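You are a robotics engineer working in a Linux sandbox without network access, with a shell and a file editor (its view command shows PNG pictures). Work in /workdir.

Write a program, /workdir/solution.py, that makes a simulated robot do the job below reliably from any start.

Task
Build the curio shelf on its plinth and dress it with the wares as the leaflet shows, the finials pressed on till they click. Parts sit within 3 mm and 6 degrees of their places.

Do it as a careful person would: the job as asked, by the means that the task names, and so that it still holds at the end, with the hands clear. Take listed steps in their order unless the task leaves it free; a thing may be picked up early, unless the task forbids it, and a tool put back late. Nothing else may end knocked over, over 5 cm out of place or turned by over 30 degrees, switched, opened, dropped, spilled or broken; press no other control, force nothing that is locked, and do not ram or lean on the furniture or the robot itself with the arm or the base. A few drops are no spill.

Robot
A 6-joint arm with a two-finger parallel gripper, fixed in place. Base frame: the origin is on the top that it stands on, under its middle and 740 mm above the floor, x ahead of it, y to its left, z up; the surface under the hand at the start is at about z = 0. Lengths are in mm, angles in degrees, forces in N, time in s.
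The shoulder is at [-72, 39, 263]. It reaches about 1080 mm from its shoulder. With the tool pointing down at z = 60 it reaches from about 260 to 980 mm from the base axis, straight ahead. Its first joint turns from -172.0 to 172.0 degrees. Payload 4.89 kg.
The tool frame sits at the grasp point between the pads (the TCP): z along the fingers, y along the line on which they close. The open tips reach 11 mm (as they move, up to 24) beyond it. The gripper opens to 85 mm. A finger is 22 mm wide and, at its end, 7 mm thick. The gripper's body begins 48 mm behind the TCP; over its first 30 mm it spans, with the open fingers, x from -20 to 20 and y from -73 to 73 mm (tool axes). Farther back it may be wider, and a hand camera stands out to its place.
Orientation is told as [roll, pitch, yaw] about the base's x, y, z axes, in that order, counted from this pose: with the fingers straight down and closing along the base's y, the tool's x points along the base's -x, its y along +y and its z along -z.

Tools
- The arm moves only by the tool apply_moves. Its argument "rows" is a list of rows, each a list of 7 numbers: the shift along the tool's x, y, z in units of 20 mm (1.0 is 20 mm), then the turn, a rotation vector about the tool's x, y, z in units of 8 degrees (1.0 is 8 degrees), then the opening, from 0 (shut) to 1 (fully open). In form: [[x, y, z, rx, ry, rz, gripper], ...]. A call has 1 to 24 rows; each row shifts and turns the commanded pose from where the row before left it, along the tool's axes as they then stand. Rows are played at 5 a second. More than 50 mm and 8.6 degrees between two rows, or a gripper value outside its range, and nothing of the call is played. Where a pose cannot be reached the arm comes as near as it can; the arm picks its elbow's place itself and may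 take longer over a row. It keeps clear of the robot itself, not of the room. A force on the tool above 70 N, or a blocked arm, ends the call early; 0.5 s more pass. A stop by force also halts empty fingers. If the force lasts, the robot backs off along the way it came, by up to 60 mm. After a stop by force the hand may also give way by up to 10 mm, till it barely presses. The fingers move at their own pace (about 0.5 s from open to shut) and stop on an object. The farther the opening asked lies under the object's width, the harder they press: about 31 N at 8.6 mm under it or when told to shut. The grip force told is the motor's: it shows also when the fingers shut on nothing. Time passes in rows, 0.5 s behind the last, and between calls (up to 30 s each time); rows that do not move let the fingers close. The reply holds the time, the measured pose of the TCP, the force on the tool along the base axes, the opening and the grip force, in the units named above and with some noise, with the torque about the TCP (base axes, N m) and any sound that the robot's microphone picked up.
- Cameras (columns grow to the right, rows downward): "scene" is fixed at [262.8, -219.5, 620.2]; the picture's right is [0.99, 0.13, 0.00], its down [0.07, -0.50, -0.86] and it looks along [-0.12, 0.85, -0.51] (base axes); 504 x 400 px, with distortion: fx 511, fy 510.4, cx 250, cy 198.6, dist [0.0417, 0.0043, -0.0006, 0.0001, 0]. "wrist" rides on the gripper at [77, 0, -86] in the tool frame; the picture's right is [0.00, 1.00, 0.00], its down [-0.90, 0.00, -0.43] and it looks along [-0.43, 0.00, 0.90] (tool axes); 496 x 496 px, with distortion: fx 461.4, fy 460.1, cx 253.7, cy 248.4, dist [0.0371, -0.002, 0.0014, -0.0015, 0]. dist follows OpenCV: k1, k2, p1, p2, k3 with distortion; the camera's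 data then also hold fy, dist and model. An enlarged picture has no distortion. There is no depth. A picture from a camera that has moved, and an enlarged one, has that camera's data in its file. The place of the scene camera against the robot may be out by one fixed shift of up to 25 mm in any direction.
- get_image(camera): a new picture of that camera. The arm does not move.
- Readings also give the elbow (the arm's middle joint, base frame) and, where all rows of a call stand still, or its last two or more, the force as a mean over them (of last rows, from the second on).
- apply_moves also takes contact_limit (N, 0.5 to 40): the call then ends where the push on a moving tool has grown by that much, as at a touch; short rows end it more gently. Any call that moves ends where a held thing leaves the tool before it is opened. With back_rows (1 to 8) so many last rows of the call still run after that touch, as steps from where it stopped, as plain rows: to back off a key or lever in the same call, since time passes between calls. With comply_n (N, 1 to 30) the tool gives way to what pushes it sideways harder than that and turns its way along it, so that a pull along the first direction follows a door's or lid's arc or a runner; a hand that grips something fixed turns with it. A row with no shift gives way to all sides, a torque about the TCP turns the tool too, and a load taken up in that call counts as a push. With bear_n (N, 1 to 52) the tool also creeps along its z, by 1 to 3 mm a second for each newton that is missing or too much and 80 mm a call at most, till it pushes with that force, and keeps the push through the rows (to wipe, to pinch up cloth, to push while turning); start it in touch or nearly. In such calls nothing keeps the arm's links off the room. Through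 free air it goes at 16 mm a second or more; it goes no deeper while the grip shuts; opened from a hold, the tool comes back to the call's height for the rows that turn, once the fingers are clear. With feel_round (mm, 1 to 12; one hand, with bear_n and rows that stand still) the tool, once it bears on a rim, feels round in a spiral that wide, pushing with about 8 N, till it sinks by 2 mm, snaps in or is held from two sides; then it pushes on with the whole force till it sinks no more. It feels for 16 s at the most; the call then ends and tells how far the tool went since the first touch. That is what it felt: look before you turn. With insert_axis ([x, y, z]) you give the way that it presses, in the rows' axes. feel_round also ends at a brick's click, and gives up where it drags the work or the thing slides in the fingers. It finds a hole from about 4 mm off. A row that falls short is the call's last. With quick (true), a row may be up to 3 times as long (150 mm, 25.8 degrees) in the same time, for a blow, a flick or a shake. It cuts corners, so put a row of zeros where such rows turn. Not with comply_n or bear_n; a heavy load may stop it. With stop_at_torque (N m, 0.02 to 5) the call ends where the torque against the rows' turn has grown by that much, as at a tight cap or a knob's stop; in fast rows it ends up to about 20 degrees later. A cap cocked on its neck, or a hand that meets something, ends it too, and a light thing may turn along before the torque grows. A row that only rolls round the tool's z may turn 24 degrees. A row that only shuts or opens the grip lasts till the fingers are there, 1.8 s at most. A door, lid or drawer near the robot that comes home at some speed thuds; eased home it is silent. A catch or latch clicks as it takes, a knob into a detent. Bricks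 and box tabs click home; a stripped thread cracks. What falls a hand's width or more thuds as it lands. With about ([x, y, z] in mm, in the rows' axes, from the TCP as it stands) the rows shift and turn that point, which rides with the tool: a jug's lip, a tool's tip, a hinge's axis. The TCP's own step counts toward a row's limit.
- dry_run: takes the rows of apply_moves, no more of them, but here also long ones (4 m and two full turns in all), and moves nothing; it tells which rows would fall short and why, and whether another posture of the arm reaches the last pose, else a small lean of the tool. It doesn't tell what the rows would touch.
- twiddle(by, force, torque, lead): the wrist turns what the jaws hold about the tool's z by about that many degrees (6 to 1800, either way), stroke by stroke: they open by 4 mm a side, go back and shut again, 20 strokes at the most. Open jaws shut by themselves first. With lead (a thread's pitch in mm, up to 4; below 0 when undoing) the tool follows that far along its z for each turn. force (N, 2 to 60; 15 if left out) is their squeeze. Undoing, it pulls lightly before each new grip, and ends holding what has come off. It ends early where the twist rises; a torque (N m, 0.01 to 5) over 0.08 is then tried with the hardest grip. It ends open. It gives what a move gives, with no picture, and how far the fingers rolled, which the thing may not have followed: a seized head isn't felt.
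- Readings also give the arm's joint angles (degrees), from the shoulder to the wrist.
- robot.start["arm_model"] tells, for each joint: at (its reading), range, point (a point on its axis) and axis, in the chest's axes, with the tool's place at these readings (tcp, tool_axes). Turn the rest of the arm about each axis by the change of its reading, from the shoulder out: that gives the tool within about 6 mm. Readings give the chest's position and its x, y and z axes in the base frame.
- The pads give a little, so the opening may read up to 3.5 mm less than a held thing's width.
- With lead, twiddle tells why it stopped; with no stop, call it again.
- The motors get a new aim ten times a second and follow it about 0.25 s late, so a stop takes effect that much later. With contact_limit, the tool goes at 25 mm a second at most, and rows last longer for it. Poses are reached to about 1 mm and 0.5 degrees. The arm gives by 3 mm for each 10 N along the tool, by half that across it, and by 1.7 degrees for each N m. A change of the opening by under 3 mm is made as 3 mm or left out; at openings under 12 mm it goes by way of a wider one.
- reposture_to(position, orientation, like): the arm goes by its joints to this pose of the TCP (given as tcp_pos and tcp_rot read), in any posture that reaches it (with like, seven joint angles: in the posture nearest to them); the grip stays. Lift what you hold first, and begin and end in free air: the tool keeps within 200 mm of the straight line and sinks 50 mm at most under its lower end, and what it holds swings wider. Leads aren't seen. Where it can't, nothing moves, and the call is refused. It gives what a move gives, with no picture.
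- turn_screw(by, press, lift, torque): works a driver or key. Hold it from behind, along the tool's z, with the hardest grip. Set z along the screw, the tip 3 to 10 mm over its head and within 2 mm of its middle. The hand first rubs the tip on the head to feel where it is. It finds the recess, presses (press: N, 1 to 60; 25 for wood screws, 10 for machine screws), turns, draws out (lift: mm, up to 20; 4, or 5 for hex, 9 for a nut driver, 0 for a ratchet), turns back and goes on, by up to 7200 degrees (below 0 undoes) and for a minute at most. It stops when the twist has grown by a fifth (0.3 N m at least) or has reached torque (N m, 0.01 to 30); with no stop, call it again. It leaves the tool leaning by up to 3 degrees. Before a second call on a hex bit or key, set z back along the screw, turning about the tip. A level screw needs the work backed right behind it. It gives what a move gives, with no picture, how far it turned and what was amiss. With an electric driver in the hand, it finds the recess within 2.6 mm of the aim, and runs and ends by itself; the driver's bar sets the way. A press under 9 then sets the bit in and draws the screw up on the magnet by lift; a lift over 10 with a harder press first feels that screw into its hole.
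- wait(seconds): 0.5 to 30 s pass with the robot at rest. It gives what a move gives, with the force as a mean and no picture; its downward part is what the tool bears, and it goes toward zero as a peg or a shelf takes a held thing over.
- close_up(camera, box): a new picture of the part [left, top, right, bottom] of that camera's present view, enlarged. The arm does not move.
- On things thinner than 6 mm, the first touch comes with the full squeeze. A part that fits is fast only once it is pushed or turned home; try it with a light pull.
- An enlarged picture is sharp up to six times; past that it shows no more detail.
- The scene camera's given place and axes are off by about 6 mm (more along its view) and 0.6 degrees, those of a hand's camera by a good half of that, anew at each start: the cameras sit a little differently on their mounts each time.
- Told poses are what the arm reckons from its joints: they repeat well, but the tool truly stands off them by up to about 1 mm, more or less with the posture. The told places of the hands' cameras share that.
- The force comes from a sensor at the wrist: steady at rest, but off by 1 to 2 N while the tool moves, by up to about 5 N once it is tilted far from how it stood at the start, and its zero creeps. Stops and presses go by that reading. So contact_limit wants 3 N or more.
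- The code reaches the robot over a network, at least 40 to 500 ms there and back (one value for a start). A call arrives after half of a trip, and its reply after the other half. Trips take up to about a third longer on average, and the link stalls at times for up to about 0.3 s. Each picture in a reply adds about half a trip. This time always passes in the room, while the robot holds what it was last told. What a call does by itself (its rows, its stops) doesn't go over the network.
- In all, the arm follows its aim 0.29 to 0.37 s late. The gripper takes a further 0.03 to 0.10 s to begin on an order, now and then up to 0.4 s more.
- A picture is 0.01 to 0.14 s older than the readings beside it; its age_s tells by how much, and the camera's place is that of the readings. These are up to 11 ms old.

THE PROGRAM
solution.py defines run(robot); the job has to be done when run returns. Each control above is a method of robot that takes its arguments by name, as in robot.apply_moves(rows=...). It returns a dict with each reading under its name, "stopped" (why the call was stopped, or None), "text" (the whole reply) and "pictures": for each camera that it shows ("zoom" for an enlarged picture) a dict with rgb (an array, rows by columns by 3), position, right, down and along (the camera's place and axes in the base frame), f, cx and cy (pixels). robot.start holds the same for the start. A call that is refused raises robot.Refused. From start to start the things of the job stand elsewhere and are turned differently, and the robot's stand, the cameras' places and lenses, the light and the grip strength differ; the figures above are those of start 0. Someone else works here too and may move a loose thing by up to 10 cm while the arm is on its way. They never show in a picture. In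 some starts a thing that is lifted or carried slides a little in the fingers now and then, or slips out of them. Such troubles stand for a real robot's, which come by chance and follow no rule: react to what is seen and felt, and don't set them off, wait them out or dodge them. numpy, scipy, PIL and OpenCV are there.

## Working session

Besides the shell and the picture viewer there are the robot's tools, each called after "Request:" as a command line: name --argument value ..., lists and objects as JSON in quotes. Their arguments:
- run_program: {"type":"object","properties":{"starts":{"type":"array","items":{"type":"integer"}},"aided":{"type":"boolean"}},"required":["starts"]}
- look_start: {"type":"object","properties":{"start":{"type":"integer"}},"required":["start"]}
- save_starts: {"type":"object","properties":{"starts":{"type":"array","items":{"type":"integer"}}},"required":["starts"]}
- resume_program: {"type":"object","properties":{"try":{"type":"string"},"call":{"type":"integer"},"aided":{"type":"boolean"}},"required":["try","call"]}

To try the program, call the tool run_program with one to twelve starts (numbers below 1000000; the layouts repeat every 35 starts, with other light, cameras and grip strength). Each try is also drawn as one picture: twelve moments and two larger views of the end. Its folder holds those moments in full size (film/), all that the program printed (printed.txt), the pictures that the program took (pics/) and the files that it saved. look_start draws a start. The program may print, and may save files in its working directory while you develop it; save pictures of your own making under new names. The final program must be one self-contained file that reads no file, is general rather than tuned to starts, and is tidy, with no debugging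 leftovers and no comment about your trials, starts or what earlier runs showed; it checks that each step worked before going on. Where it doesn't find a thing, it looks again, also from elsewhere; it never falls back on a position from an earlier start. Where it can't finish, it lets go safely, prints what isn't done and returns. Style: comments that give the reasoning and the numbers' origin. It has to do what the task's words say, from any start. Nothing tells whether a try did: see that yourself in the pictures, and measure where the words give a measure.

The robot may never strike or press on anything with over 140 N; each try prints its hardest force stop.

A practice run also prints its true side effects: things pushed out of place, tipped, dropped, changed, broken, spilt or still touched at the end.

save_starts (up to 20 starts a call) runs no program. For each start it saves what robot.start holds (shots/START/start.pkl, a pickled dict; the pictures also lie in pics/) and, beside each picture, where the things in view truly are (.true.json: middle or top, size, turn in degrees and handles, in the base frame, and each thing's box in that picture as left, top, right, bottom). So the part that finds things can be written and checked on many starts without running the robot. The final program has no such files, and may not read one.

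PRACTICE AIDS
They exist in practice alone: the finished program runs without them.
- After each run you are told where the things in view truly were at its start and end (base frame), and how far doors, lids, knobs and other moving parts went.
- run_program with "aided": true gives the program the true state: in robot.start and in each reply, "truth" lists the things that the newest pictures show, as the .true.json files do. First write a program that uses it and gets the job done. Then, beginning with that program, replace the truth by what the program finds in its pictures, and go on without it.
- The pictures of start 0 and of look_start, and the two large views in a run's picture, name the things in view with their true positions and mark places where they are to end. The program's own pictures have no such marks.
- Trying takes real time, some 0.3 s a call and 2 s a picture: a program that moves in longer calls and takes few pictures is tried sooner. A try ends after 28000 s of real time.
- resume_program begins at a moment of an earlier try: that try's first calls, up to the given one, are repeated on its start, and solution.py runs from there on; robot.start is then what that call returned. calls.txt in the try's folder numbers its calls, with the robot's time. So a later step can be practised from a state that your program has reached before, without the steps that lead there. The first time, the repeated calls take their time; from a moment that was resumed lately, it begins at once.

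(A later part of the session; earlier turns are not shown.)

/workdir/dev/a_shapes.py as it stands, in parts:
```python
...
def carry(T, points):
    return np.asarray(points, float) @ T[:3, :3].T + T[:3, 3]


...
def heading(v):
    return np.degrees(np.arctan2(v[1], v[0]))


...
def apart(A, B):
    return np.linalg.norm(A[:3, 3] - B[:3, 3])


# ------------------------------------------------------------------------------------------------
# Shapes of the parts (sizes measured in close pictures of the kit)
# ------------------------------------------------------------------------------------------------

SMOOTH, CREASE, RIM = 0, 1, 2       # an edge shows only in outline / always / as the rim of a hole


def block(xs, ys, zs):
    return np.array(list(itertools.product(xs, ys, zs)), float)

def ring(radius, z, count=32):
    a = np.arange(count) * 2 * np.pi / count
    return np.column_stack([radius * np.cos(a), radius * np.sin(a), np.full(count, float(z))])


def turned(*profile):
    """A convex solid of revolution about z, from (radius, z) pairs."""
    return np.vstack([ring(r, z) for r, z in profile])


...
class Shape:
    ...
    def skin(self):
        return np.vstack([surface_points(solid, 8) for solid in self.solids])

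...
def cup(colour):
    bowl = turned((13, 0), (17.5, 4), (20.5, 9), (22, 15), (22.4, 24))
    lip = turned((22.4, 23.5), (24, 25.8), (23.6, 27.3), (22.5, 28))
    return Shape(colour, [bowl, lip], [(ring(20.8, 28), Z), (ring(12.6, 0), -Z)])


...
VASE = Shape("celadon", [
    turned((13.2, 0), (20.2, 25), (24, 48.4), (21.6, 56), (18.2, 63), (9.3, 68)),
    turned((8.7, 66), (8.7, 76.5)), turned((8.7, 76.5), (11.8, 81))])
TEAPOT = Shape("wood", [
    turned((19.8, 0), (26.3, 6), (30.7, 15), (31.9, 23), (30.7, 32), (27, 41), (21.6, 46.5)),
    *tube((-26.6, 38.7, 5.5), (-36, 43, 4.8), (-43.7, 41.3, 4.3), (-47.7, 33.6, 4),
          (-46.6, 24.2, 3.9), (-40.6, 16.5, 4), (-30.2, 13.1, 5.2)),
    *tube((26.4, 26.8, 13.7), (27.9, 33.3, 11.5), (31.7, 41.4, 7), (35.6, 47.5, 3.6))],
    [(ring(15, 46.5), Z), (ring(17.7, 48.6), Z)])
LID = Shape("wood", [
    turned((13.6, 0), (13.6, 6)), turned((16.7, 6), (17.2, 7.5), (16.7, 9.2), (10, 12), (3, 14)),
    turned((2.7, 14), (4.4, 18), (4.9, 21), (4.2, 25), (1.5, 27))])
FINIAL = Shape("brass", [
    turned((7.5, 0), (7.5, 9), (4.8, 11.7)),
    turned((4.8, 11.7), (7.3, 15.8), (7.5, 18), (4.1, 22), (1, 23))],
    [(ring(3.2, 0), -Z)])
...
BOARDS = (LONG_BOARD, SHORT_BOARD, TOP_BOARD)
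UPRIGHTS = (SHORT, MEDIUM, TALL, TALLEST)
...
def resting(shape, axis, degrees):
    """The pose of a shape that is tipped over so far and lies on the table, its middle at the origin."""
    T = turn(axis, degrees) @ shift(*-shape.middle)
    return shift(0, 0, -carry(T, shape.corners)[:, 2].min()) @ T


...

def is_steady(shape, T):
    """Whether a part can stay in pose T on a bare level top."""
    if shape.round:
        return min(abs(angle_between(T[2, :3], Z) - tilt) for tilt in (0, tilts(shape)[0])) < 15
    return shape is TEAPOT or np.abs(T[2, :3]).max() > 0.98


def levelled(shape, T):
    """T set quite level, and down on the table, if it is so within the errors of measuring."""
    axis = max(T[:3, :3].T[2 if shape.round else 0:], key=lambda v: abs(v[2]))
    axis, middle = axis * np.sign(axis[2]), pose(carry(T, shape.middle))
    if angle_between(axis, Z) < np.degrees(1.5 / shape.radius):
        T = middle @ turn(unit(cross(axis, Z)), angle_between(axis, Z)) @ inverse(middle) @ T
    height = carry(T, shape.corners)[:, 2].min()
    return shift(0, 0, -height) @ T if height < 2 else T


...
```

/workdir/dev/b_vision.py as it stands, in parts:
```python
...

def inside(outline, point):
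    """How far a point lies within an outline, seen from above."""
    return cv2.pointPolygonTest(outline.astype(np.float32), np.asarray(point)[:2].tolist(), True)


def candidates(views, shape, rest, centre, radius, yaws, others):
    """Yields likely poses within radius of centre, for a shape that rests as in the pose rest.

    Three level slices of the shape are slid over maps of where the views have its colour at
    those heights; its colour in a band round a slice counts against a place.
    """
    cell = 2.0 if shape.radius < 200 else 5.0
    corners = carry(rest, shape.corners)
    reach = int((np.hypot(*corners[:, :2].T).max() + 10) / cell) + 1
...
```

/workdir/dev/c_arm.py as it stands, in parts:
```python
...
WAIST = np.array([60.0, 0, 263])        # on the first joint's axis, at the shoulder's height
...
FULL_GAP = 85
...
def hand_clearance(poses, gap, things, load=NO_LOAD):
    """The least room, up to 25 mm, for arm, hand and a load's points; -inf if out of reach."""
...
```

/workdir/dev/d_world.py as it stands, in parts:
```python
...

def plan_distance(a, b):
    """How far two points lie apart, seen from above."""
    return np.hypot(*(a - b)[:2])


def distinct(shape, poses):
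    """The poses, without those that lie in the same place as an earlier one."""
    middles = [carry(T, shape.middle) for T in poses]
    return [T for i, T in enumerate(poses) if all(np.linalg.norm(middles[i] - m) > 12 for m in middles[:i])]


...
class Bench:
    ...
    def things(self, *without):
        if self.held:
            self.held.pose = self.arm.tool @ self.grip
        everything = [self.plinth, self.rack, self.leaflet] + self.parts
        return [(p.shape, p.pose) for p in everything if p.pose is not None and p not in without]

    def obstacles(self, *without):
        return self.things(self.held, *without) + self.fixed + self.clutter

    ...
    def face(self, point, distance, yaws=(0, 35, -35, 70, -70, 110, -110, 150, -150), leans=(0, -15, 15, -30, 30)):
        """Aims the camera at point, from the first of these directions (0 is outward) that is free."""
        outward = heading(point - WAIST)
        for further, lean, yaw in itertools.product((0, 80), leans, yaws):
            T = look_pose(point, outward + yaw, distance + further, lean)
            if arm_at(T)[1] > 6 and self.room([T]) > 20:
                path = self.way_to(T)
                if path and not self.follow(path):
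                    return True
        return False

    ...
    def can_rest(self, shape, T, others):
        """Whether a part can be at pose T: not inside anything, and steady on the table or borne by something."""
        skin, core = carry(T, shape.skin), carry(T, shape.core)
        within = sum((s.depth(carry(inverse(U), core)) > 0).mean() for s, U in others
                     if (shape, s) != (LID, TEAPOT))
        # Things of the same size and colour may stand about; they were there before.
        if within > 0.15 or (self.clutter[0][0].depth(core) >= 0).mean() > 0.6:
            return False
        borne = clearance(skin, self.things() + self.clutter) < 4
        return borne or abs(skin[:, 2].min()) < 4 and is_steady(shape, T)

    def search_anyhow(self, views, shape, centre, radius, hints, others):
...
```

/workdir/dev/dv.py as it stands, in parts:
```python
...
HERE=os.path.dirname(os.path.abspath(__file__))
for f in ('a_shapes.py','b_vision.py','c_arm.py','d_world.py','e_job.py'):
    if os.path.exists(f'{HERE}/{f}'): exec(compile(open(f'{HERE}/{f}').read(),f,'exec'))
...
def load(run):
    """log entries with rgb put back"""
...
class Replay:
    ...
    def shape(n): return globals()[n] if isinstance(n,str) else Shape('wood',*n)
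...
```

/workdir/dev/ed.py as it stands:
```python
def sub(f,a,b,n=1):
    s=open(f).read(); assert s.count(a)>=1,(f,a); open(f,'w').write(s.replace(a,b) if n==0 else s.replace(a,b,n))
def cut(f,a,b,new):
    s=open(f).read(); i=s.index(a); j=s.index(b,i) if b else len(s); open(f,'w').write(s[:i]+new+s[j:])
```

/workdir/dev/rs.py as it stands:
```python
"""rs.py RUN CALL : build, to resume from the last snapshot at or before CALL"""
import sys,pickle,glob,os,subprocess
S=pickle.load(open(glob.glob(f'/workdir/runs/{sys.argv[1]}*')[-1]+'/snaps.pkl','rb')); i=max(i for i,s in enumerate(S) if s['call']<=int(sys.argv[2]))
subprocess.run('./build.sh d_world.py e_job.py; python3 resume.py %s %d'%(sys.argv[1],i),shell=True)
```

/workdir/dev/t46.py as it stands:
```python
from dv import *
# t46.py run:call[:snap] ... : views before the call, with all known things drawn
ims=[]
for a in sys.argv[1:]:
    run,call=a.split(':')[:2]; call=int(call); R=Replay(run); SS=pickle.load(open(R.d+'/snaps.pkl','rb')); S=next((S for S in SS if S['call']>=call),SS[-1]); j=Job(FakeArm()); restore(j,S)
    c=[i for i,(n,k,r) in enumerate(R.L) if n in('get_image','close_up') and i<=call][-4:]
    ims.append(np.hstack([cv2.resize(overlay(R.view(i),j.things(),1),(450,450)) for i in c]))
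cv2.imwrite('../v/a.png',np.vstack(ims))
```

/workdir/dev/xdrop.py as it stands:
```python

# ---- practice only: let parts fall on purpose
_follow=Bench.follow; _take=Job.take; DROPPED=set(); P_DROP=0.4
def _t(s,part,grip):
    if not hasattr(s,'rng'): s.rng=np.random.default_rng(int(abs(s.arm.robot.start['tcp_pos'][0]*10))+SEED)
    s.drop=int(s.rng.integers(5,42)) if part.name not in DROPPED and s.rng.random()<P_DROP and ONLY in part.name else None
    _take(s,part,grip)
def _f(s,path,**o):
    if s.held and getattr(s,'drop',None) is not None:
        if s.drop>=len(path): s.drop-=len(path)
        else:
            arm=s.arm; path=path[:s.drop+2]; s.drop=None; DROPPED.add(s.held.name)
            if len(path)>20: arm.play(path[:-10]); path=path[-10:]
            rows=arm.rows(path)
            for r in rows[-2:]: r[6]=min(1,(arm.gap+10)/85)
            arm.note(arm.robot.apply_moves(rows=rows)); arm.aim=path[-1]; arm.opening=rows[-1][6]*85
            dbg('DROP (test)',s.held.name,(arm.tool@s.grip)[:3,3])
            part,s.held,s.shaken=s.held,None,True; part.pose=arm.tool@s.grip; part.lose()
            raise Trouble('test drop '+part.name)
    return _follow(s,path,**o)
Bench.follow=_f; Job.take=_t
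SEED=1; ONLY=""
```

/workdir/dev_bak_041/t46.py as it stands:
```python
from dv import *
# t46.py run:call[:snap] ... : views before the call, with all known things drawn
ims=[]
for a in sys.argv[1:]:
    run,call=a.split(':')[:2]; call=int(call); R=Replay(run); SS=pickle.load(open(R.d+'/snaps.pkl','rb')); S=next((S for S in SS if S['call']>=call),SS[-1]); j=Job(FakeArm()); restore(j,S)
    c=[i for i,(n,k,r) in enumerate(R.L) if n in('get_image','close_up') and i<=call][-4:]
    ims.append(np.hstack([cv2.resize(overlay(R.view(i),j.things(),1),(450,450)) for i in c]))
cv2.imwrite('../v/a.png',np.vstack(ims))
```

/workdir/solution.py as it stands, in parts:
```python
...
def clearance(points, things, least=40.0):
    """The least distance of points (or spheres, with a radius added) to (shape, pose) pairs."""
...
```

```bash
cd /workdir/dev; export OMP_NUM_THREADS=1; cat > p10.py <<'EOF'
from ed import *
sub('a_shapes.py','turned((13, 0), (17.5, 4), (20.5, 9), (22, 15), (22.4, 24))','turned((12.3, 0), (17.3, 4.2), (20.6, 9), (22.1, 15), (22.5, 24))')
sub('a_shapes.py','turned((22.4, 23.5), (24, 25.8)','turned((22.5, 23.5), (24, 25.8)')
sub('a_shapes.py','(ring(12.6, 0), -Z)','(ring(12.3, 0), -Z)')
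cut('a_shapes.py','def is_steady(shape, T):','def levelled(','''def is_steady(shape, T):
    """Whether a part can stay in pose T on a bare level top: with its middle about over its footing."""
    if not shape.round:
        return shape is TEAPOT or np.abs(T[2, :3]).max() > 0.98
    corners = carry(T, shape.corners)
    footing = corners[corners[:, 2] < corners[:, 2].min() + 2, :2]
    return inside(cv2.convexHull(footing.astype(np.float32)), carry(T, shape.middle)) > -4


''')
cut('b_vision.py','def inside(outline, point):','def candidates(','')
sub('a_shapes.py','''    return np.linalg.norm(A[:3, 3] - B[:3, 3])
''','''    return np.linalg.norm(A[:3, 3] - B[:3, 3])


def plan_distance(a, b):
    """How far two points lie apart, seen from above."""
    return np.hypot(*(a - b)[:2])


def inside(outline, point):
    """How far a point lies within an outline, seen from above."""
    return cv2.pointPolygonTest(outline.astype(np.float32), np.asarray(point)[:2].tolist(), True)
''')
cut('d_world.py','def plan_distance(a, b):','def distinct(','')
sub('d_world.py','''        outward = heading(point - WAIST)
        for further''','''        if not self.held and hand_clearance([self.arm.aim], FULL_GAP, self.obstacles()) > 20:
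            self.arm.opening = FULL_GAP     # open fingers hide less of the picture's middle
        outward = heading(point - WAIST)
        for further''')
EOF
python3 p10.py; python3 - <<'EOF'
from dv import *
for n in 'RED_CUP VASE LID FINIAL'.split():
    s=globals()[n]; print(n,[t for t in range(0,181,5) if is_steady(s,resting(s,Y,t))])
EOF
python3 rs.py 040_start17 9999
```

```text
RED_CUP [0, 5, 10, 15, 20, 25, 30, 35, 40, 45, 50, 55, 60, 65, 70, 75, 80, 85, 90, 105, 110, 115, 120, 125, 130, 175, 180]
VASE [0, 5, 10, 15, 20, 80, 85, 100, 105, 110, 160, 165, 170, 175, 180]
LID [0, 5, 10, 15, 25, 30, 35, 40, 45, 50, 55, 60, 65, 70, 75, 80, 85, 125, 130, 145, 150, 155, 160, 165, 170, 175, 180]
FINIAL [0, 5, 10, 15, 20, 25, 30, 35, 40, 45, 50, 80, 85, 90, 95, 100, 105, 110, 115, 120, 125, 130, 135, 140, 145, 150, 155, 160, 165, 170, 175, 180]
/workdir/runs/040_start17 509 7
```

Request:
resume_program --try "040_start17" --call 509 --aided true

```text
start 17: the program ran to its end; ended at 1927 s after 576 calls; force stops 0; side effects: none; picture: runs/048_start17/film.png
truly, at the start (base frame, mm): shelf plinth middle [264.0, -589.0, 11.0], turned -92.0 degrees; medium upright middle [404.0, -343.0, 48.0], turned -80.0 degrees; medium upright middle [415.0, -406.0, 48.0], turned -80.0 degrees; tallest upright middle [393.0, -280.0, 73.0], turned -80.0 degrees; short upright middle [421.0, -438.0, 38.0], turned -80.0 degrees; tall upright middle [398.0, -312.0, 63.0], turned -80.0 degrees; short upright middle [410.0, -375.0, 38.0], turned -80.0 degrees; long shelf board middle [333.0, -882.0, 5.0], turned -92.0 degrees; short shelf board middle [438.0, -806.0, 5.0], turned -88.0 degrees; top shelf board middle [426.0, -600.0, 9.0], turned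 -84.0 degrees; show cup middle [153.0, -246.0, 14.0], turned -31.0 degrees; show cup middle [136.0, -455.0, 14.0], turned 82.0 degrees; show cup middle [273.0, -308.0, 14.0], turned 53.0 degrees; bud vase middle [15.0, -417.0, 40.0], turned 158.0 degrees; show teapot middle [114.0, -595.0, 25.0], turned 123.0 degrees; show teapot lid middle [135.0, -808.0, 14.0], turned 128.0 degrees
truly, at the end (base frame, mm): shelf plinth middle [264.0, -589.0, 11.0], turned -92.0 degrees; medium upright middle [267.0, -470.0, 52.0], turned 89.0 degrees; medium upright middle [264.0, -589.0, 52.0], turned -92.0 degrees; short upright middle [262.0, -640.0, 162.0], turned -91.0 degrees; tall upright middle [266.0, -497.0, 137.0], turned -91.0 degrees; short upright middle [263.0, -613.0, 112.0], turned -91.0 degrees; long shelf board middle [265.0, -541.0, 87.0], turned -91.0 degrees; short shelf board middle [262.0, -662.0, 137.0], turned -91.0 degrees; top shelf board middle [264.0, -568.0, 191.0], turned -91.0 degrees; show cup middle [266.0, -528.0, 33.0], turned -22.0 degrees; show cup middle [265.0, -545.0, 103.0], turned 54.0 degrees; show teapot middle [264.0, -561.0, 214.0], turned -92.0 degrees; show teapot lid middle [264.0, -568.0, 243.0], turned 143.0 degrees; brass finial middle [266.0, -478.0, 204.0], turned -147.0 degrees; brass finial middle [262.0, -658.0, 204.0], turned 133.0 degrees
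Trying again: the right finial slipped out of the fingers.
The shelf is built and dressed.
calls 577 real 718 cpu 191
```

```bash
cd /workdir/dev; export OMP_NUM_THREADS=1; cat > p11.py <<'EOF'
from ed import *
cut('a_shapes.py','def is_steady(shape, T):','def levelled(','')
sub('d_world.py','''        borne = clearance(skin, self.things() + self.clutter) < 4
        return borne or abs(skin[:, 2].min()) < 4 and is_steady(shape, T)
''','''        # A ware has many ways to lie on the bare table; a flat part lies on a face.
        steady = shape not in BOARDS + UPRIGHTS or np.abs(T[2, :3]).max() > 0.98
        return steady and abs(skin[:, 2].min()) < 4 or clearance(skin, self.things() + self.clutter) < 4
''')
EOF
python3 p11.py; ./build.sh d_world.py e_job.py; cat xdrop.py >> ../solution.py; cat drops.py
```

```text
from dv import *
import glob,re
for d in sorted(sum([glob.glob('/workdir/runs/%s*'%a) for a in sys.argv[1:]],[])):
    try: L=pickle.load(open(d+'/log.pkl','rb')); T=open(d+'/trace.txt').read().split('\n')
    except Exception: continue
    call=lambda l:int(l[1:l.index(']')])
    ng=sum(' gap ' in l for l in T); n=0
    for i,l in enumerate(T):
        if ' gap ' in l: g=call(l)
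        if 'DROP' in l:
            n+=1
            c=call(l); print(os.path.basename(d),l[l.index('DROP')+5:][:22],'dt %.1f'%(L[c][2]['t']-L[g][2]['t']),'from',np.round(L[g][2]['tcp_pos']),'at',l[l.rindex('['):],L[c][2].get('heard'), '| next',[x[x.index(']')+1:][:60] for x in T[i+2:] if '==' in x or 'TROUBLE' in x][:1])
    print('   ',os.path.basename(d),'grips',ng,'drops',n)
```

Request:
run_program --starts '[100,101,102,103,104,105,106,107]' --aided true

```text
start 100: the program ran to its end; ended at 644 s after 346 calls; force stops 0; side effects: none; picture: runs/049_start100/film.png
truly, at the start (base frame, mm): shelf plinth middle [547.0, -182.0, 11.0], turned -44.0 degrees; medium upright middle [431.0, 140.0, 48.0], turned -30.0 degrees; medium upright middle [486.0, 107.0, 48.0], turned -30.0 degrees; tallest upright middle [375.0, 172.0, 73.0], turned -30.0 degrees; short upright middle [513.0, 91.0, 38.0], turned -30.0 degrees; tall upright middle [403.0, 156.0, 63.0], turned -30.0 degrees; short upright middle [458.0, 123.0, 38.0], turned -30.0 degrees; long shelf board middle [785.0, -266.0, 5.0], turned -46.0 degrees; short shelf board middle [794.0, -165.0, 5.0], turned -47.0 degrees; top shelf board middle [608.0, -47.0, 9.0], turned -45.0 degrees; show cup middle [393.0, -184.0, 14.0], turned 105.0 degrees; show cup middle [330.0, -22.0, 14.0], turned 24.0 degrees; show cup middle [480.0, -277.0, 14.0], turned 12.0 degrees; bud vase middle [305.0, -128.0, 40.0], turned 47.0 degrees; show teapot middle [594.0, -455.0, 25.0], turned 18.0 degrees; show teapot lid middle [551.0, -330.0, 14.0], turned 86.0 degrees
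truly, at the end (base frame, mm): shelf plinth middle [547.0, -182.0, 11.0], turned -44.0 degrees; medium upright middle [461.0, -98.0, 52.0], turned 136.0 degrees; medium upright middle [548.0, -182.0, 52.0], turned 136.0 degrees; tallest upright middle [727.0, -115.0, 19.0], turned 6.0 degrees; short upright middle [513.0, 91.0, 38.0], turned -30.0 degrees; tall upright middle [403.0, 156.0, 63.0], turned -30.0 degrees; short upright middle [458.0, 123.0, 38.0], turned -30.0 degrees; long shelf board middle [785.0, -266.0, 5.0], turned -46.0 degrees; short shelf board middle [794.0, -165.0, 5.0], turned -47.0 degrees; top shelf board middle [609.0, -47.0, 9.0], turned -45.0 degrees; show cup middle [393.0, -184.0, 14.0], turned 105.0 degrees; show cup middle [330.0, -22.0, 14.0], turned 24.0 degrees; show cup middle [480.0, -277.0, 14.0], turned 12.0 degrees; bud vase middle [305.0, -128.0, 40.0], turned 47.0 degrees; show teapot middle [594.0, -455.0, 25.0], turned 18.0 degrees; show teapot lid middle [551.0, -330.0, 14.0], turned 86.0 degrees
Trying again: test drop left medium upright.
Trying again: test drop middle medium upright.
Trying again: test drop tallest upright.
Trying again: the tallest upright slipped out of the fingers.
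Trying again: the tallest upright slipped out of the fingers.
Stopping: there is no way to take the tallest upright.
Not in place: tallest upright, red cup, vase, long board, tall upright, white cup, lower short upright, short board, upper short upright, blue cup, top board, left finial, right finial, teapot, lid.
calls 347 real 548 cpu 124

start 101: the program ran to its end; ended at 923 s after 514 calls; force stops 0; side effects: none; picture: runs/049_start101/film.png
truly, at the start (base frame, mm): shelf plinth middle [499.0, -104.0, 11.0], turned 130.0 degrees; medium upright middle [468.0, 115.0, 48.0], turned -43.0 degrees; medium upright middle [515.0, 72.0, 48.0], turned -43.0 degrees; tallest upright middle [421.0, 159.0, 73.0], turned -43.0 degrees; short upright middle [539.0, 50.0, 38.0], turned -43.0 degrees; tall upright middle [444.0, 137.0, 63.0], turned -43.0 degrees; short upright middle [491.0, 94.0, 38.0], turned -43.0 degrees; long shelf board middle [778.0, -264.0, 5.0], turned -49.0 degrees; short shelf board middle [813.0, -177.0, 5.0], turned -45.0 degrees; top shelf board middle [627.0, -80.0, 9.0], turned -47.0 degrees; show cup middle [349.0, -123.0, 14.0], turned 134.0 degrees; show cup middle [515.0, 226.0, 14.0], turned -83.0 degrees; show cup middle [394.0, -211.0, 14.0], turned 149.0 degrees; bud vase middle [227.0, -121.0, 40.0], turned 5.0 degrees; show teapot middle [763.0, -434.0, 25.0], turned -51.0 degrees; show teapot lid middle [525.0, -366.0, 14.0], turned 63.0 degrees
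truly, at the end (base frame, mm): shelf plinth middle [456.0, -58.0, 11.0], turned 129.0 degrees; medium upright middle [576.0, -203.0, 39.0], turned -50.0 degrees; medium upright middle [515.0, 72.0, 48.0], turned -43.0 degrees; tallest upright middle [421.0, 159.0, 73.0], turned -43.0 degrees; short upright middle [539.0, 51.0, 38.0], turned -43.0 degrees; tall upright middle [444.0, 137.0, 63.0], turned -43.0 degrees; short upright middle [491.0, 94.0, 38.0], turned -43.0 degrees; long shelf board middle [778.0, -264.0, 5.0], turned -49.0 degrees; short shelf board middle [813.0, -177.0, 5.0], turned -45.0 degrees; top shelf board middle [627.0, -80.0, 9.0], turned -47.0 degrees; show cup middle [349.0, -123.0, 14.0], turned 134.0 degrees; show cup middle [515.0, 226.0, 14.0], turned -83.0 degrees; show cup middle [394.0, -211.0, 14.0], turned 149.0 degrees; bud vase middle [227.0, -121.0, 40.0], turned 5.0 degrees; show teapot middle [763.0, -434.0, 25.0], turned -51.0 degrees; show teapot lid middle [525.0, -366.0, 14.0], turned 63.0 degrees
Trying again: test drop left medium upright.
Trying again: the left medium upright doesn't seem to sit well.
Stopping: the left medium upright is not to be seen.
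Not in place: left medium upright, middle medium upright, tallest upright, red cup, vase, long board, tall upright, white cup, lower short upright, short board, upper short upright, blue cup, top board, left finial, right finial, teapot, lid.
calls 515 real 733 cpu 182

start 102: the program ran to its end; ended at 643 s after 359 calls; force stops 0; side effects: none; picture: runs/049_start102/film.png
truly, at the start (base frame, mm): shelf plinth middle [122.0, -517.0, 11.0], turned 11.0 degrees; medium upright middle [363.0, -314.0, 48.0], turned -85.0 degrees; medium upright middle [368.0, -378.0, 48.0], turned -85.0 degrees; tallest upright middle [357.0, -250.0, 73.0], turned -85.0 degrees; short upright middle [371.0, -410.0, 38.0], turned -85.0 degrees; tall upright middle [360.0, -282.0, 63.0], turned -85.0 degrees; short upright middle [366.0, -346.0, 38.0], turned -85.0 degrees; long shelf board middle [130.0, -777.0, 5.0], turned 4.0 degrees; short shelf board middle [372.0, -802.0, 5.0], turned -92.0 degrees; top shelf board middle [421.0, -598.0, 9.0], turned -95.0 degrees; show cup middle [44.0, -374.0, 14.0], turned -165.0 degrees; show cup middle [231.0, -328.0, 14.0], turned 93.0 degrees; show cup middle [323.0, -498.0, 14.0], turned 97.0 degrees; bud vase middle [172.0, -249.0, 40.0], turned 20.0 degrees; show teapot middle [270.0, -912.0, 25.0], turned -130.0 degrees; show teapot lid middle [305.0, -691.0, 14.0], turned -25.0 degrees
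truly, at the end (base frame, mm): shelf plinth middle [122.0, -517.0, 11.0], turned 11.0 degrees; medium upright middle [4.0, -539.0, 52.0], turned 11.0 degrees; medium upright middle [122.0, -517.0, 52.0], turned -169.0 degrees; tallest upright middle [240.0, -495.0, 77.0], turned 11.0 degrees; short upright middle [371.0, -410.0, 38.0], turned -85.0 degrees; tall upright middle [360.0, -282.0, 63.0], turned -85.0 degrees; short upright middle [366.0, -346.0, 38.0], turned -85.0 degrees; long shelf board middle [130.0, -777.0, 5.0], turned 4.0 degrees; short shelf board middle [372.0, -802.0, 5.0], turned -92.0 degrees; top shelf board middle [421.0, -598.0, 9.0], turned -95.0 degrees; show cup middle [105.0, -377.0, 14.0], turned 68.0 degrees; show cup middle [231.0, -328.0, 14.0], turned 93.0 degrees; show cup middle [323.0, -498.0, 14.0], turned 97.0 degrees; bud vase middle [172.0, -249.0, 40.0], turned 20.0 degrees; show teapot middle [270.0, -912.0, 25.0], turned -130.0 degrees; show teapot lid middle [305.0, -691.0, 14.0], turned -25.0 degrees
Trying again: test drop tallest upright.
Trying again: the tallest upright slipped out of the fingers.
Trying again: test drop red cup.
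solution.py:1818: RuntimeWarning: invalid value encountered in arccos
  return np.degrees(np.arccos(min(-tool[2, 2], 1)))
Stopping: there is no way to take the red cup.
Not in place: red cup, vase, long board, tall upright, white cup, lower short upright, short board, upper short upright, blue cup, top board, left finial, right finial, teapot, lid.
calls 360 real 1002 cpu 402

start 103: the program ran to its end; ended at 1356 s after 871 calls; force stops 0; side effects: none; picture: runs/049_start103/film.png
truly, at the start (base frame, mm): shelf plinth middle [488.0, -120.0, 11.0], turned -35.0 degrees; medium upright middle [414.0, 144.0, 48.0], turned -54.0 degrees; medium upright middle [452.0, 93.0, 48.0], turned -54.0 degrees; tallest upright middle [376.0, 196.0, 73.0], turned -54.0 degrees; short upright middle [471.0, 67.0, 38.0], turned -54.0 degrees; tall upright middle [395.0, 170.0, 63.0], turned -54.0 degrees; short upright middle [433.0, 119.0, 38.0], turned -54.0 degrees; long shelf board middle [776.0, -312.0, 5.0], turned -13.0 degrees; short shelf board middle [813.0, -177.0, 5.0], turned -45.0 degrees; top shelf board middle [621.0, -40.0, 9.0], turned -41.0 degrees; show cup middle [306.0, -182.0, 14.0], turned -112.0 degrees; show cup middle [224.0, -61.0, 14.0], turned 10.0 degrees; show cup middle [417.0, -321.0, 14.0], turned -77.0 degrees; bud vase middle [467.0, 225.0, 40.0], turned -38.0 degrees; show teapot middle [548.0, -495.0, 25.0], turned 144.0 degrees; show teapot lid middle [422.0, -222.0, 14.0], turned 117.0 degrees
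truly, at the end (base frame, mm): shelf plinth middle [488.0, -120.0, 11.0], turned -35.0 degrees; medium upright middle [390.0, -52.0, 52.0], turned 145.0 degrees; medium upright middle [488.0, -120.0, 52.0], turned -35.0 degrees; tallest upright middle [587.0, -188.0, 77.0], turned -34.0 degrees; short upright middle [531.0, -148.0, 162.0], turned -35.0 degrees; tall upright middle [412.0, -67.0, 137.0], turned -34.0 degrees; short upright middle [508.0, -133.0, 112.0], turned -35.0 degrees; long shelf board middle [449.0, -92.0, 87.0], turned -35.0 degrees; short shelf board middle [548.0, -160.0, 137.0], turned -35.0 degrees; top shelf board middle [471.0, -108.0, 191.0], turned -34.0 degrees; show cup middle [438.0, -86.0, 33.0], turned -70.0 degrees; show cup middle [451.0, -96.0, 103.0], turned 21.0 degrees; show cup middle [561.0, -169.0, 153.0], turned -34.0 degrees; bud vase middle [540.0, -155.0, 59.0], turned -70.0 degrees; show teapot middle [466.0, -105.0, 214.0], turned -35.0 degrees; show teapot lid middle [472.0, -109.0, 243.0], turned 173.0 degrees
Trying again: test drop short board.
Trying again: test drop left finial.
Trying again: test drop right finial.
Trying again: test drop teapot.
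Trying again: test drop lid.
The shelf is built and dressed.
calls 872 real 1128 cpu 233

start 104: the program ran to its end; ended at 2229 s after 1245 calls; force stops 0; side effects: cs finial0 on the floor; picture: runs/049_start104/film.png
truly, at the start (base frame, mm): shelf plinth middle [269.0, -558.0, 11.0], turned -86.0 degrees; medium upright middle [411.0, -278.0, 48.0], turned -79.0 degrees; medium upright middle [423.0, -341.0, 48.0], turned -79.0 degrees; tallest upright middle [399.0, -216.0, 73.0], turned -79.0 degrees; short upright middle [429.0, -373.0, 38.0], turned -79.0 degrees; tall upright middle [405.0, -247.0, 63.0], turned -79.0 degrees; short upright middle [417.0, -310.0, 38.0], turned -79.0 degrees; long shelf board middle [370.0, -775.0, 5.0], turned -92.0 degrees; short shelf board middle [450.0, -750.0, 5.0], turned -90.0 degrees; top shelf board middle [390.0, -527.0, 9.0], turned -85.0 degrees; show cup middle [221.0, -339.0, 14.0], turned -133.0 degrees; show cup middle [316.0, -250.0, 14.0], turned -98.0 degrees; show cup middle [208.0, -246.0, 14.0], turned -163.0 degrees; bud vase middle [87.0, -473.0, 40.0], turned 174.0 degrees; show teapot middle [180.0, -789.0, 25.0], turned 104.0 degrees; show teapot lid middle [297.0, -843.0, 14.0], turned -112.0 degrees
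truly, at the end (base frame, mm): shelf plinth middle [269.0, -558.0, 11.0], turned -86.0 degrees; medium upright middle [260.0, -438.0, 52.0], turned 94.0 degrees; medium upright middle [269.0, -558.0, 52.0], turned 94.0 degrees; tallest upright middle [277.0, -677.0, 77.0], turned -86.0 degrees; short upright middle [273.0, -609.0, 162.0], turned -86.0 degrees; tall upright middle [262.0, -466.0, 137.0], turned -86.0 degrees; short upright middle [272.0, -581.0, 112.0], turned -86.0 degrees; long shelf board middle [266.0, -510.0, 87.0], turned -86.0 degrees; short shelf board middle [275.0, -630.0, 137.0], turned -87.0 degrees; top shelf board middle [268.0, -537.0, 191.0], turned -85.0 degrees; show cup middle [266.0, -497.0, 33.0], turned -120.0 degrees; show cup middle [267.0, -515.0, 103.0], turned 37.0 degrees; show cup middle [276.0, -646.0, 153.0], turned -150.0 degrees; bud vase middle [273.0, -620.0, 59.0], turned -150.0 degrees; show teapot middle [180.0, -789.0, 25.0], turned 104.0 degrees; show teapot lid middle [297.0, -843.0, 14.0], turned -112.0 degrees
Trying again: test drop right finial.
Trying again: test drop middle medium upright.
Trying again: test drop long board.
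Trying again: test drop short board.
Trying again: the short board slipped out of the fingers.
Trying again: the left finial slipped out of the fingers.
Trying again: test drop left finial.
Trying again: the left finial slipped out of the fingers.
Trying again: the left finial slipped out of the fingers.
Stopping: the right finial is not to be seen.
Not in place: right finial, teapot, lid.
calls 1246 real 1632 cpu 423

start 105: the program ran to its end; ended at 1735 s after 1069 calls; force stops 0; side effects: none; picture: runs/049_start105/film.png
truly, at the start (base frame, mm): shelf plinth middle [241.0, 595.0, 11.0], turned 47.0 degrees; medium upright middle [-28.0, 507.0, 48.0], turned 56.0 degrees; medium upright middle [8.0, 560.0, 48.0], turned 56.0 degrees; tallest upright middle [-64.0, 454.0, 73.0], turned 56.0 degrees; short upright middle [26.0, 587.0, 38.0], turned 56.0 degrees; tall upright middle [-46.0, 480.0, 63.0], turned 56.0 degrees; short upright middle [-10.0, 533.0, 38.0], turned 56.0 degrees; long shelf board middle [415.0, 858.0, 5.0], turned -127.0 degrees; short shelf board middle [263.0, 869.0, 5.0], turned 47.0 degrees; top shelf board middle [108.0, 731.0, 9.0], turned 46.0 degrees; show cup middle [-202.0, 488.0, 14.0], turned -48.0 degrees; show cup middle [-120.0, 569.0, 14.0], turned -108.0 degrees; show cup middle [127.0, 413.0, 14.0], turned 82.0 degrees; bud vase middle [344.0, 562.0, 40.0], turned 63.0 degrees; show teapot middle [522.0, 726.0, 25.0], turned -107.0 degrees; show teapot lid middle [479.0, 804.0, 14.0], turned -39.0 degrees
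truly, at the end (base frame, mm): shelf plinth middle [241.0, 595.0, 11.0], turned 47.0 degrees; medium upright middle [160.0, 507.0, 52.0], turned -133.0 degrees; medium upright middle [241.0, 595.0, 52.0], turned 47.0 degrees; tallest upright middle [322.0, 683.0, 77.0], turned 47.0 degrees; short upright middle [276.0, 633.0, 162.0], turned -133.0 degrees; tall upright middle [179.0, 528.0, 137.0], turned -133.0 degrees; short upright middle [257.0, 613.0, 112.0], turned -133.0 degrees; long shelf board middle [209.0, 560.0, 87.0], turned 47.0 degrees; short shelf board middle [290.0, 649.0, 137.0], turned 47.0 degrees; top shelf board middle [268.0, 526.0, 19.0], turned 47.0 degrees; show cup middle [201.0, 553.0, 33.0], turned -121.0 degrees; show cup middle [213.0, 564.0, 103.0], turned 21.0 degrees; show cup middle [299.0, 659.0, 153.0], turned 89.0 degrees; bud vase middle [285.0, 641.0, 59.0], turned 67.0 degrees; show teapot middle [522.0, 726.0, 25.0], turned -107.0 degrees; show teapot lid middle [479.0, 804.0, 14.0], turned -39.0 degrees
Trying again: the red cup isn't where it was.
Trying again: test drop long board.
Trying again: test drop tall upright.
Trying again: test drop lower short upright.
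Trying again: test drop upper short upright.
Trying again: test drop top board.
Stopping: the top board couldn't be put in its place.
Not in place: top board, left finial, right finial, teapot, lid.
calls 1070 real 1368 cpu 330

start 106: the program ran to its end; ended at 1785 s after 986 calls; force stops 0; side effects: none; picture: runs/049_start106/film.png
truly, at the start (base frame, mm): shelf plinth middle [64.0, -612.0, 11.0], turned 173.0 degrees; medium upright middle [416.0, -305.0, 48.0], turned -103.0 degrees; medium upright middle [402.0, -368.0, 48.0], turned -103.0 degrees; tallest upright middle [430.0, -243.0, 73.0], turned -103.0 degrees; short upright middle [395.0, -399.0, 38.0], turned -103.0 degrees; tall upright middle [423.0, -274.0, 63.0], turned -103.0 degrees; short upright middle [409.0, -336.0, 38.0], turned -103.0 degrees; long shelf board middle [383.0, -828.0, 5.0], turned -86.0 degrees; short shelf board middle [518.0, -882.0, 5.0], turned -32.0 degrees; top shelf board middle [417.0, -596.0, 9.0], turned -97.0 degrees; show cup middle [251.0, -465.0, 14.0], turned -96.0 degrees; show cup middle [269.0, -363.0, 14.0], turned 163.0 degrees; show cup middle [34.0, -464.0, 14.0], turned -30.0 degrees; bud vase middle [303.0, -248.0, 40.0], turned 119.0 degrees; show teapot middle [231.0, -784.0, 25.0], turned 157.0 degrees; show teapot lid middle [307.0, -695.0, 14.0], turned 132.0 degrees
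truly, at the end (base frame, mm): shelf plinth middle [64.0, -612.0, 11.0], turned 173.0 degrees; medium upright middle [183.0, -626.0, 52.0], turned 174.0 degrees; medium upright middle [64.0, -612.0, 52.0], turned 174.0 degrees; tallest upright middle [-55.0, -598.0, 77.0], turned -7.0 degrees; short upright middle [13.0, -606.0, 162.0], turned 173.0 degrees; tall upright middle [156.0, -623.0, 137.0], turned -6.0 degrees; short upright middle [41.0, -610.0, 112.0], turned 174.0 degrees; long shelf board middle [112.0, -618.0, 87.0], turned 174.0 degrees; short shelf board middle [-8.0, -604.0, 137.0], turned 173.0 degrees; top shelf board middle [85.0, -614.0, 191.0], turned -6.0 degrees; show cup middle [124.0, -619.0, 33.0], turned -165.0 degrees; show cup middle [108.0, -616.0, 103.0], turned -139.0 degrees; show cup middle [-21.0, -602.0, 153.0], turned 13.0 degrees; bud vase middle [2.0, -606.0, 59.0], turned -14.0 degrees; show teapot middle [91.0, -615.0, 214.0], turned 174.0 degrees; show teapot lid middle [84.0, -616.0, 243.0], turned 113.0 degrees
Trying again: the red cup isn't where it was.
Trying again: test drop vase.
Trying again: test drop white cup.
Trying again: test drop lower short upright.
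Trying again: test drop short board.
Trying again: test drop top board.
Trying again: test drop left finial.
Trying again: test drop right finial.
Trying again: test drop teapot.
Trying again: test drop lid.
The shelf is built and dressed.
calls 987 real 1387 cpu 326

start 107: the program ran to its end; ended at 1720 s after 904 calls; force stops 0; side effects: none; picture: runs/049_start107/film.png
truly, at the start (base frame, mm): shelf plinth middle [131.0, -632.0, 11.0], turned 167.0 degrees; medium upright middle [358.0, -271.0, 48.0], turned -97.0 degrees; medium upright middle [350.0, -334.0, 48.0], turned -97.0 degrees; tallest upright middle [366.0, -207.0, 73.0], turned -97.0 degrees; short upright middle [346.0, -366.0, 38.0], turned -97.0 degrees; tall upright middle [362.0, -239.0, 63.0], turned -97.0 degrees; short upright middle [354.0, -302.0, 38.0], turned -97.0 degrees; long shelf board middle [354.0, -831.0, 5.0], turned -89.0 degrees; short shelf board middle [450.0, -800.0, 5.0], turned -90.0 degrees; top shelf board middle [370.0, -594.0, 9.0], turned -73.0 degrees; show cup middle [162.0, -505.0, 14.0], turned 49.0 degrees; show cup middle [159.0, -368.0, 14.0], turned -140.0 degrees; show cup middle [253.0, -367.0, 14.0], turned 28.0 degrees; bud vase middle [207.0, -284.0, 40.0], turned 124.0 degrees; show teapot middle [204.0, -842.0, 25.0], turned -139.0 degrees; show teapot lid middle [258.0, -932.0, 14.0], turned 13.0 degrees
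truly, at the end (base frame, mm): shelf plinth middle [131.0, -632.0, 11.0], turned 167.0 degrees; medium upright middle [248.0, -659.0, 52.0], turned 167.0 degrees; medium upright middle [131.0, -631.0, 52.0], turned -13.0 degrees; tallest upright middle [14.0, -604.0, 77.0], turned 167.0 degrees; short upright middle [81.0, -620.0, 162.0], turned -13.0 degrees; tall upright middle [221.0, -653.0, 137.0], turned -14.0 degrees; short upright middle [108.0, -625.0, 112.0], turned -13.0 degrees; long shelf board middle [178.0, -643.0, 87.0], turned 166.0 degrees; short shelf board middle [61.0, -615.0, 137.0], turned 167.0 degrees; top shelf board middle [151.0, -637.0, 191.0], turned -14.0 degrees; show cup middle [189.0, -645.0, 33.0], turned 93.0 degrees; show cup middle [172.0, -641.0, 103.0], turned -69.0 degrees; show cup middle [47.0, -611.0, 153.0], turned 78.0 degrees; bud vase middle [69.0, -618.0, 59.0], turned 49.0 degrees; show teapot middle [157.0, -638.0, 214.0], turned 166.0 degrees; show teapot lid middle [150.0, -637.0, 243.0], turned -69.0 degrees
Trying again: test drop left finial.
Trying again: test drop right finial.
Trying again: test drop tallest upright.
Trying again: test drop red cup.
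Trying again: the white cup doesn't seem to sit well.
Trying again: test drop lower short upright.
The shelf is built and dressed.
calls 905 real 1371 cpu 333
```

```bash
cd /workdir/dev; export OMP_NUM_THREADS=1; grep -vE "anyhow|check|find|feel" ../runs/049_start101/trace.txt | cut -c1-170 | sed -n 1,50p; python3 - <<'EOF'
import pickle
L=pickle.load(open('/workdir/runs/049_start101/log.pkl','rb')); last=None
for i,(n,k,r) in enumerate(L):
    for t in r.get('truth') or []:
        if t['name']=='shelf plinth' and t['centre']!=last: last=t['centre']; print(i,last,r.get('t'))
EOF
```

```text
[31] table [[-217.0, 42.0], [578.0, -752.0], [1153.0, -178.0], [358.0, 618.0]] [[-87.0, -87.0], [665.0, -665.0], [488.0, 488.0], [-130.0, 130.0]]
[43] mount [ 4.46 -4.1   5.03 -0.03  0.01  0.05] plate 0.99840635 0.00012260675 4 offset [-0.46 -0.91 -0.27]
[77] == left medium upright put_home [467.35 115.23  18.08] [ 576.74 -195.86   21.82] [  -0.   90. -140.] [ 0. 90. 15.]
[80]  refit left medium upright [-0.11 -0.5  -0.5   0.02  0.08  0.08] 0.99 0.8757353 358.89
[83]  refit left medium upright [-0.01 -0.12  0.25  0.09  0.01 -0.35] 1.00 0.9402294 271.20
[83]  at grip [ 0.29  0.19 -0.04 -0.2  -0.1  -0.6 ]
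[84]  gap 57.90 58 [0.32 0.4  0.47]
[86]  held [ 0.19  0.1  -0.2  -0.03  0.07  0.32] 0.95 0.96041924 301.10
[88] DROP (test) left medium upright [520.46  35.03 146.63]
[88] TROUBLE test drop left medium upright
[101] near left medium upright [520.58  34.75 176.63] 4
[113] close left medium upright [563.25 -14.91  19.25] 4
[113] FOUND left medium upright [563.02 -15.39  19.64] [0.99 0.12 0.04] 0.94
[113] == left medium upright put_home [590.99  -4.63  18.31] [ 576.74 -195.86   21.82] [-16.  57. -51.] [51. 82.  7.]
[116]  refit left medium upright [ 0.02 -0.41  0.38 -0.09 -0.18  0.03] 0.94 1.0 380.48
[119]  refit left medium upright [-0.01 -0.12  0.   -0.27  0.23  0.02] 0.98 0.99998623 356.42
[119]  at grip [ 0.74 -0.24 -0.66 -0.25 -0.25 -0.28]
[120]  gap 57.90 58 [ 0.18 -0.94  0.89]
[122]  held [ 0.28 -0.23  0.06  0.05 -0.09  0.04] 0.97 0.9966546 301.78
[126]  held [-0.01 -0.11  0.1   0.01  0.02 -0.03] 0.88 0.87725985 301.01
[126]  shelf [-6.21  3.84  0.18 -0.    0.   -1.12] 0.44 0.8854205 863.12
[126]  miss [-6.57  6.56 17.11 -0.16  0.08  1.15]
[128]  held [0.   0.01 0.13 0.01 0.01 0.01] 0.87 0.8530833 301.01
[128]  shelf [0.16 0.18 0.18 0.   0.   0.03] 0.45 0.85 712.11
[128]  miss [ 0.35  0.62  0.21  0.16 -0.2   0.19]
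[142]  down -1.70 [-1.03 -0.26  1.43  0.23  0.13  0.09] [-0.56  0.26 -0.04] 13
[145]  shelf [ 0.04 -0.12 -0.01  0.    0.   -0.02] 0.35 0.9180249 839.77
[145]  placed [-0.44 -0.81 -5.    1.11 -2.39 -1.02] 0.62 0.9516476 285.22
[145] TROUBLE the left medium upright doesn't seem to sit well
[158] near left medium upright [ 578.1  -204.92   47.12] 4
[170] close left medium upright [ 574.67 -202.37   52.85] 4
[237] near left medium upright [290.38 257.91  38.99] 4
[249] close left medium upright [249.04 273.35  40.8 ] 4
[261] close left medium upright [249.82 258.85  35.85] 4
[273] near left medium upright [278.42 226.24   4.99] 4
[280] dry run fails
[286] close left medium upright [236.8  267.11  35.79] 4
[298] near left medium upright [302.45 246.    38.98] 4
[305] dry run fails
[311] close left medium upright [245.09 268.82  43.7 ] 4
[323] close left medium upright [251.43 259.17  35.31] 4
[335] near left medium upright [ 578.1  -204.92   47.12] 4
[347] close left medium upright [ 574.7  -202.59   52.67] 4
[415] near left medium upright [302.47 245.89  39.  ] 4
[422] dry run fails
[423] dry run fails
[424] dry run fails
[425] dry run fails
[426] dry run fails
[427] dry run fails
0 [499.0, -104.0, 11.0] 0.0
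115 [467.0, -70.0, 12.0] 224.6
116 [456.0, -58.0, 11.0] None
```

```bash
cd /workdir/dev; export OMP_NUM_THREADS=1; cat moved.py; grep -h -c "isn't where" ../runs/0[34]*/trace.txt | tr '\n' ' '; echo; grep -h "isn't where" ../runs/0[34]*/trace.txt | cut -d' ' -f3- | sort | uniq -c; python3 - <<'EOF'
import glob,numpy as np,re
M=[]
for d in glob.glob('/workdir/runs/04*'):
    if '101' in d: continue
    for l in open(d+'/trace.txt'):
        if '  shelf [' in l:
            s,f,n=map(float,l[l.rindex(']')+1:].split()); dd=np.array(l[l.index('[',3)+1:l.rindex(']')].split(),float); M.append((s*min(1,f/.75),n,np.hypot(*dd[:2])))
M=np.array(M); k=M[:,1]>150; print(len(M),k.sum(),np.percentile(M[k,0],[0,0.2,1,5,25,50]).round(2),np.percentile(M[k,2],[50,95,99,100]).round(2)); print(np.percentile(M[:,1],[1,5,25,50]))
EOF
```

```text
# when did things move, relative to the arm?
import pickle,glob,sys,numpy as np
for d in sorted(glob.glob('/workdir/runs/'+sys.argv[1]+'*')):
    try: L=pickle.load(open(d+'/log.pkl','rb')); n,kw,r=L[0]
    except Exception: continue
    seen={}; tcp=None
    for i,(n,kw,r) in enumerate(L):
        tcp=r.get('tcp_pos',tcp)
        if n not in('get_image','close_up'): continue
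        for th in r.get('truth') or []:
            if th['name'] in('bud vase','show teapot','show teapot lid','long shelf board','short shelf board','top shelf board','shelf plinth'):
                c=np.array(th['centre']); o=seen.get(th['name'])
                if o is not None and 8<np.linalg.norm(c-o[1]) and abs(c[2]-o[1][2])<1 and abs(c[2]-th['size'][2]/2)<1: print(d[-12:],th['name'],o,'->',i,c,tcp,r.get('t'))
                seen[th['name']]=(i,c,tcp)
0 0 0 0 0 0 0 0 0 0 0 0 0 1 0 1 0 0 0 0 0 0 0 0 0 0 0 0 0 0 0 0 0 0 0 0 0 0 0 0 0 0 0 1 0 1 0 1 0 0 0 0 0 0 1 2 0 0 0 0 0 0 0 0 0 0 0 0 1 1 0 
      1 the left finial isn't where it was
      2 the long board isn't where it was
      3 the red cup isn't where it was
      1 the shelf isn't where it was
      2 the tallest upright isn't where it was
      1 the vase isn't where it was
1132 985 [0.   0.72 0.76 0.82 0.9  0.94] [0.29 0.95 1.35 2.14]
[  0.       0.     302.1675 449.55  ]
```

```bash
cd /workdir/dev; export OMP_NUM_THREADS=1; grep -B3 "shelf isn't" ../runs/0[34]*/trace.txt | cut -c1-170;  grep -vE "anyhow|check|find|feel|refit|at grip|miss|shelf" ../runs/049_start100/trace.txt | cut -c1-170 | tail -32; python3 t46.py 049_start100:340 049_start102:352 049_start105:1000
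```

```text
../runs/041_start31/trace.txt-[256]   feel -0.50 [ 0.48 -0.47  0.5 ] [-0.06 -0.56 -2.26]
../runs/041_start31/trace.txt-[256]  down -0.50 [ 0.48 -0.47  0.5   0.25 -0.12  0.14] [-0.39 -0.43  2.26] 12
../runs/041_start31/trace.txt-[259]  shelf [-0.14  0.44  0.03 -0.    0.   -0.09] 0.98 0.0 208.34
../runs/041_start31/trace.txt:[259] TROUBLE the shelf isn't where it was
[212] == tallest upright put_home [375.39 172.91  17.98] [ 633.98 -266.07   21.14] [-0. 90. 37.] [ 0. 90.  7.]
[219]  gap 58.10 58 [-0.02 -0.17  0.54]
[221]  held [ 0.39  0.63 -0.12  0.12  0.03  0.11] 0.95 0.97947043 437.45
[223] DROP (test) tallest upright [375.68 172.05 148.25]
[223] TROUBLE test drop tallest upright
[236] near tallest upright [375.72 171.69 203.25] 4
[248] close tallest upright [375.07 172.33  73.5 ] 4
[248] FOUND tallest upright [375.28 171.85  74.28] [-0. -0.  1.] 0.94
[248] == tallest upright put_home [375.28 171.85  19.28] [ 633.98 -266.07   21.14] [  -9.   98. -137.] [12. 89.  6.]
[256]  gap 58.10 58 [-0.93  0.62  2.85]
[258]  held [ 0.13  0.24 -0.43 -0.05  0.36 -0.  ] 0.91 0.9441661 405.13
[260] stop stopped in row 24: the held thing left the tool; the commanded pose is now the measured on [ 612.79 -115.51  269.49] [-0.5  0.1  0.2] 0.00
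[261] DROP tallest upright stopped in row 24: the held thing left the tool; the commanded pose is now the measured one 0.00 [ 622.47 -110.22  172.09]
[261] TROUBLE the tallest upright slipped out of the fingers
[274] near tallest upright [ 617.17 -113.28  226.75] 4
[286] close tallest upright [681.21 -84.79  18.32] 4
[286] FOUND tallest upright [680.53 -85.34  19.21] [-0.99 -0.16 -0.03] 0.93
[286] == tallest upright put_aside [734.99 -77.87  17.51] [542.62 275.3    5.  ] [ -4.  98. -27.] [-1. 91. 55.]
[293]  gap 58.10 58 [-0.36  1.05  0.91]
[295]  held [ 0.58 -0.01 -0.2   0.44 -0.53  0.27] 0.96 0.89683735 305.11
[299]  held [ 0.12  0.15 -0.4   0.05 -0.34 -0.42] 0.97 0.8399974 307.79
[300] stop stopped in row 16: the force on the tool changed by as much as was asked; the commanded po [459.29 324.59  22.89] [-0.4  0.2  1.2] 58.10
[300]  aside [-0.85  0.78 -0.23 -0.13  0.02 -0.15] [-0.4  0.2  1.2]
[306] == tallest upright put_home [543.74 277.03   4.71] [ 633.98 -266.07   21.14] [ -15.  123. -115.] [-53.  98.   6.]
[313]  gap 58.10 58 [-0.46  2.23  1.4 ]
[315]  held [-0.67 -0.38 -0.34 -0.06  0.34  0.18] 0.98 0.7187288 549.13
[318] stop stopped in row 4: the held thing left the tool; the commanded pose is now the measured one [ 647.89 -103.91  251.69] [-0.3  3.5  0.7] 0.00
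[319] DROP tallest upright stopped in row 4: the held thing left the tool; the commanded pose is now the measured one 0.00 [ 635.81 -143.62  159.47]
[319] TROUBLE the tallest upright slipped out of the fingers
[332] near tallest upright [ 651.94 -124.54  208.47] 4
[344] close tallest upright [ 727.37 -114.62   18.19] 4
[344] FOUND tallest upright [ 726.85 -115.06   18.67] [1.   0.01 0.08] 0.94
```

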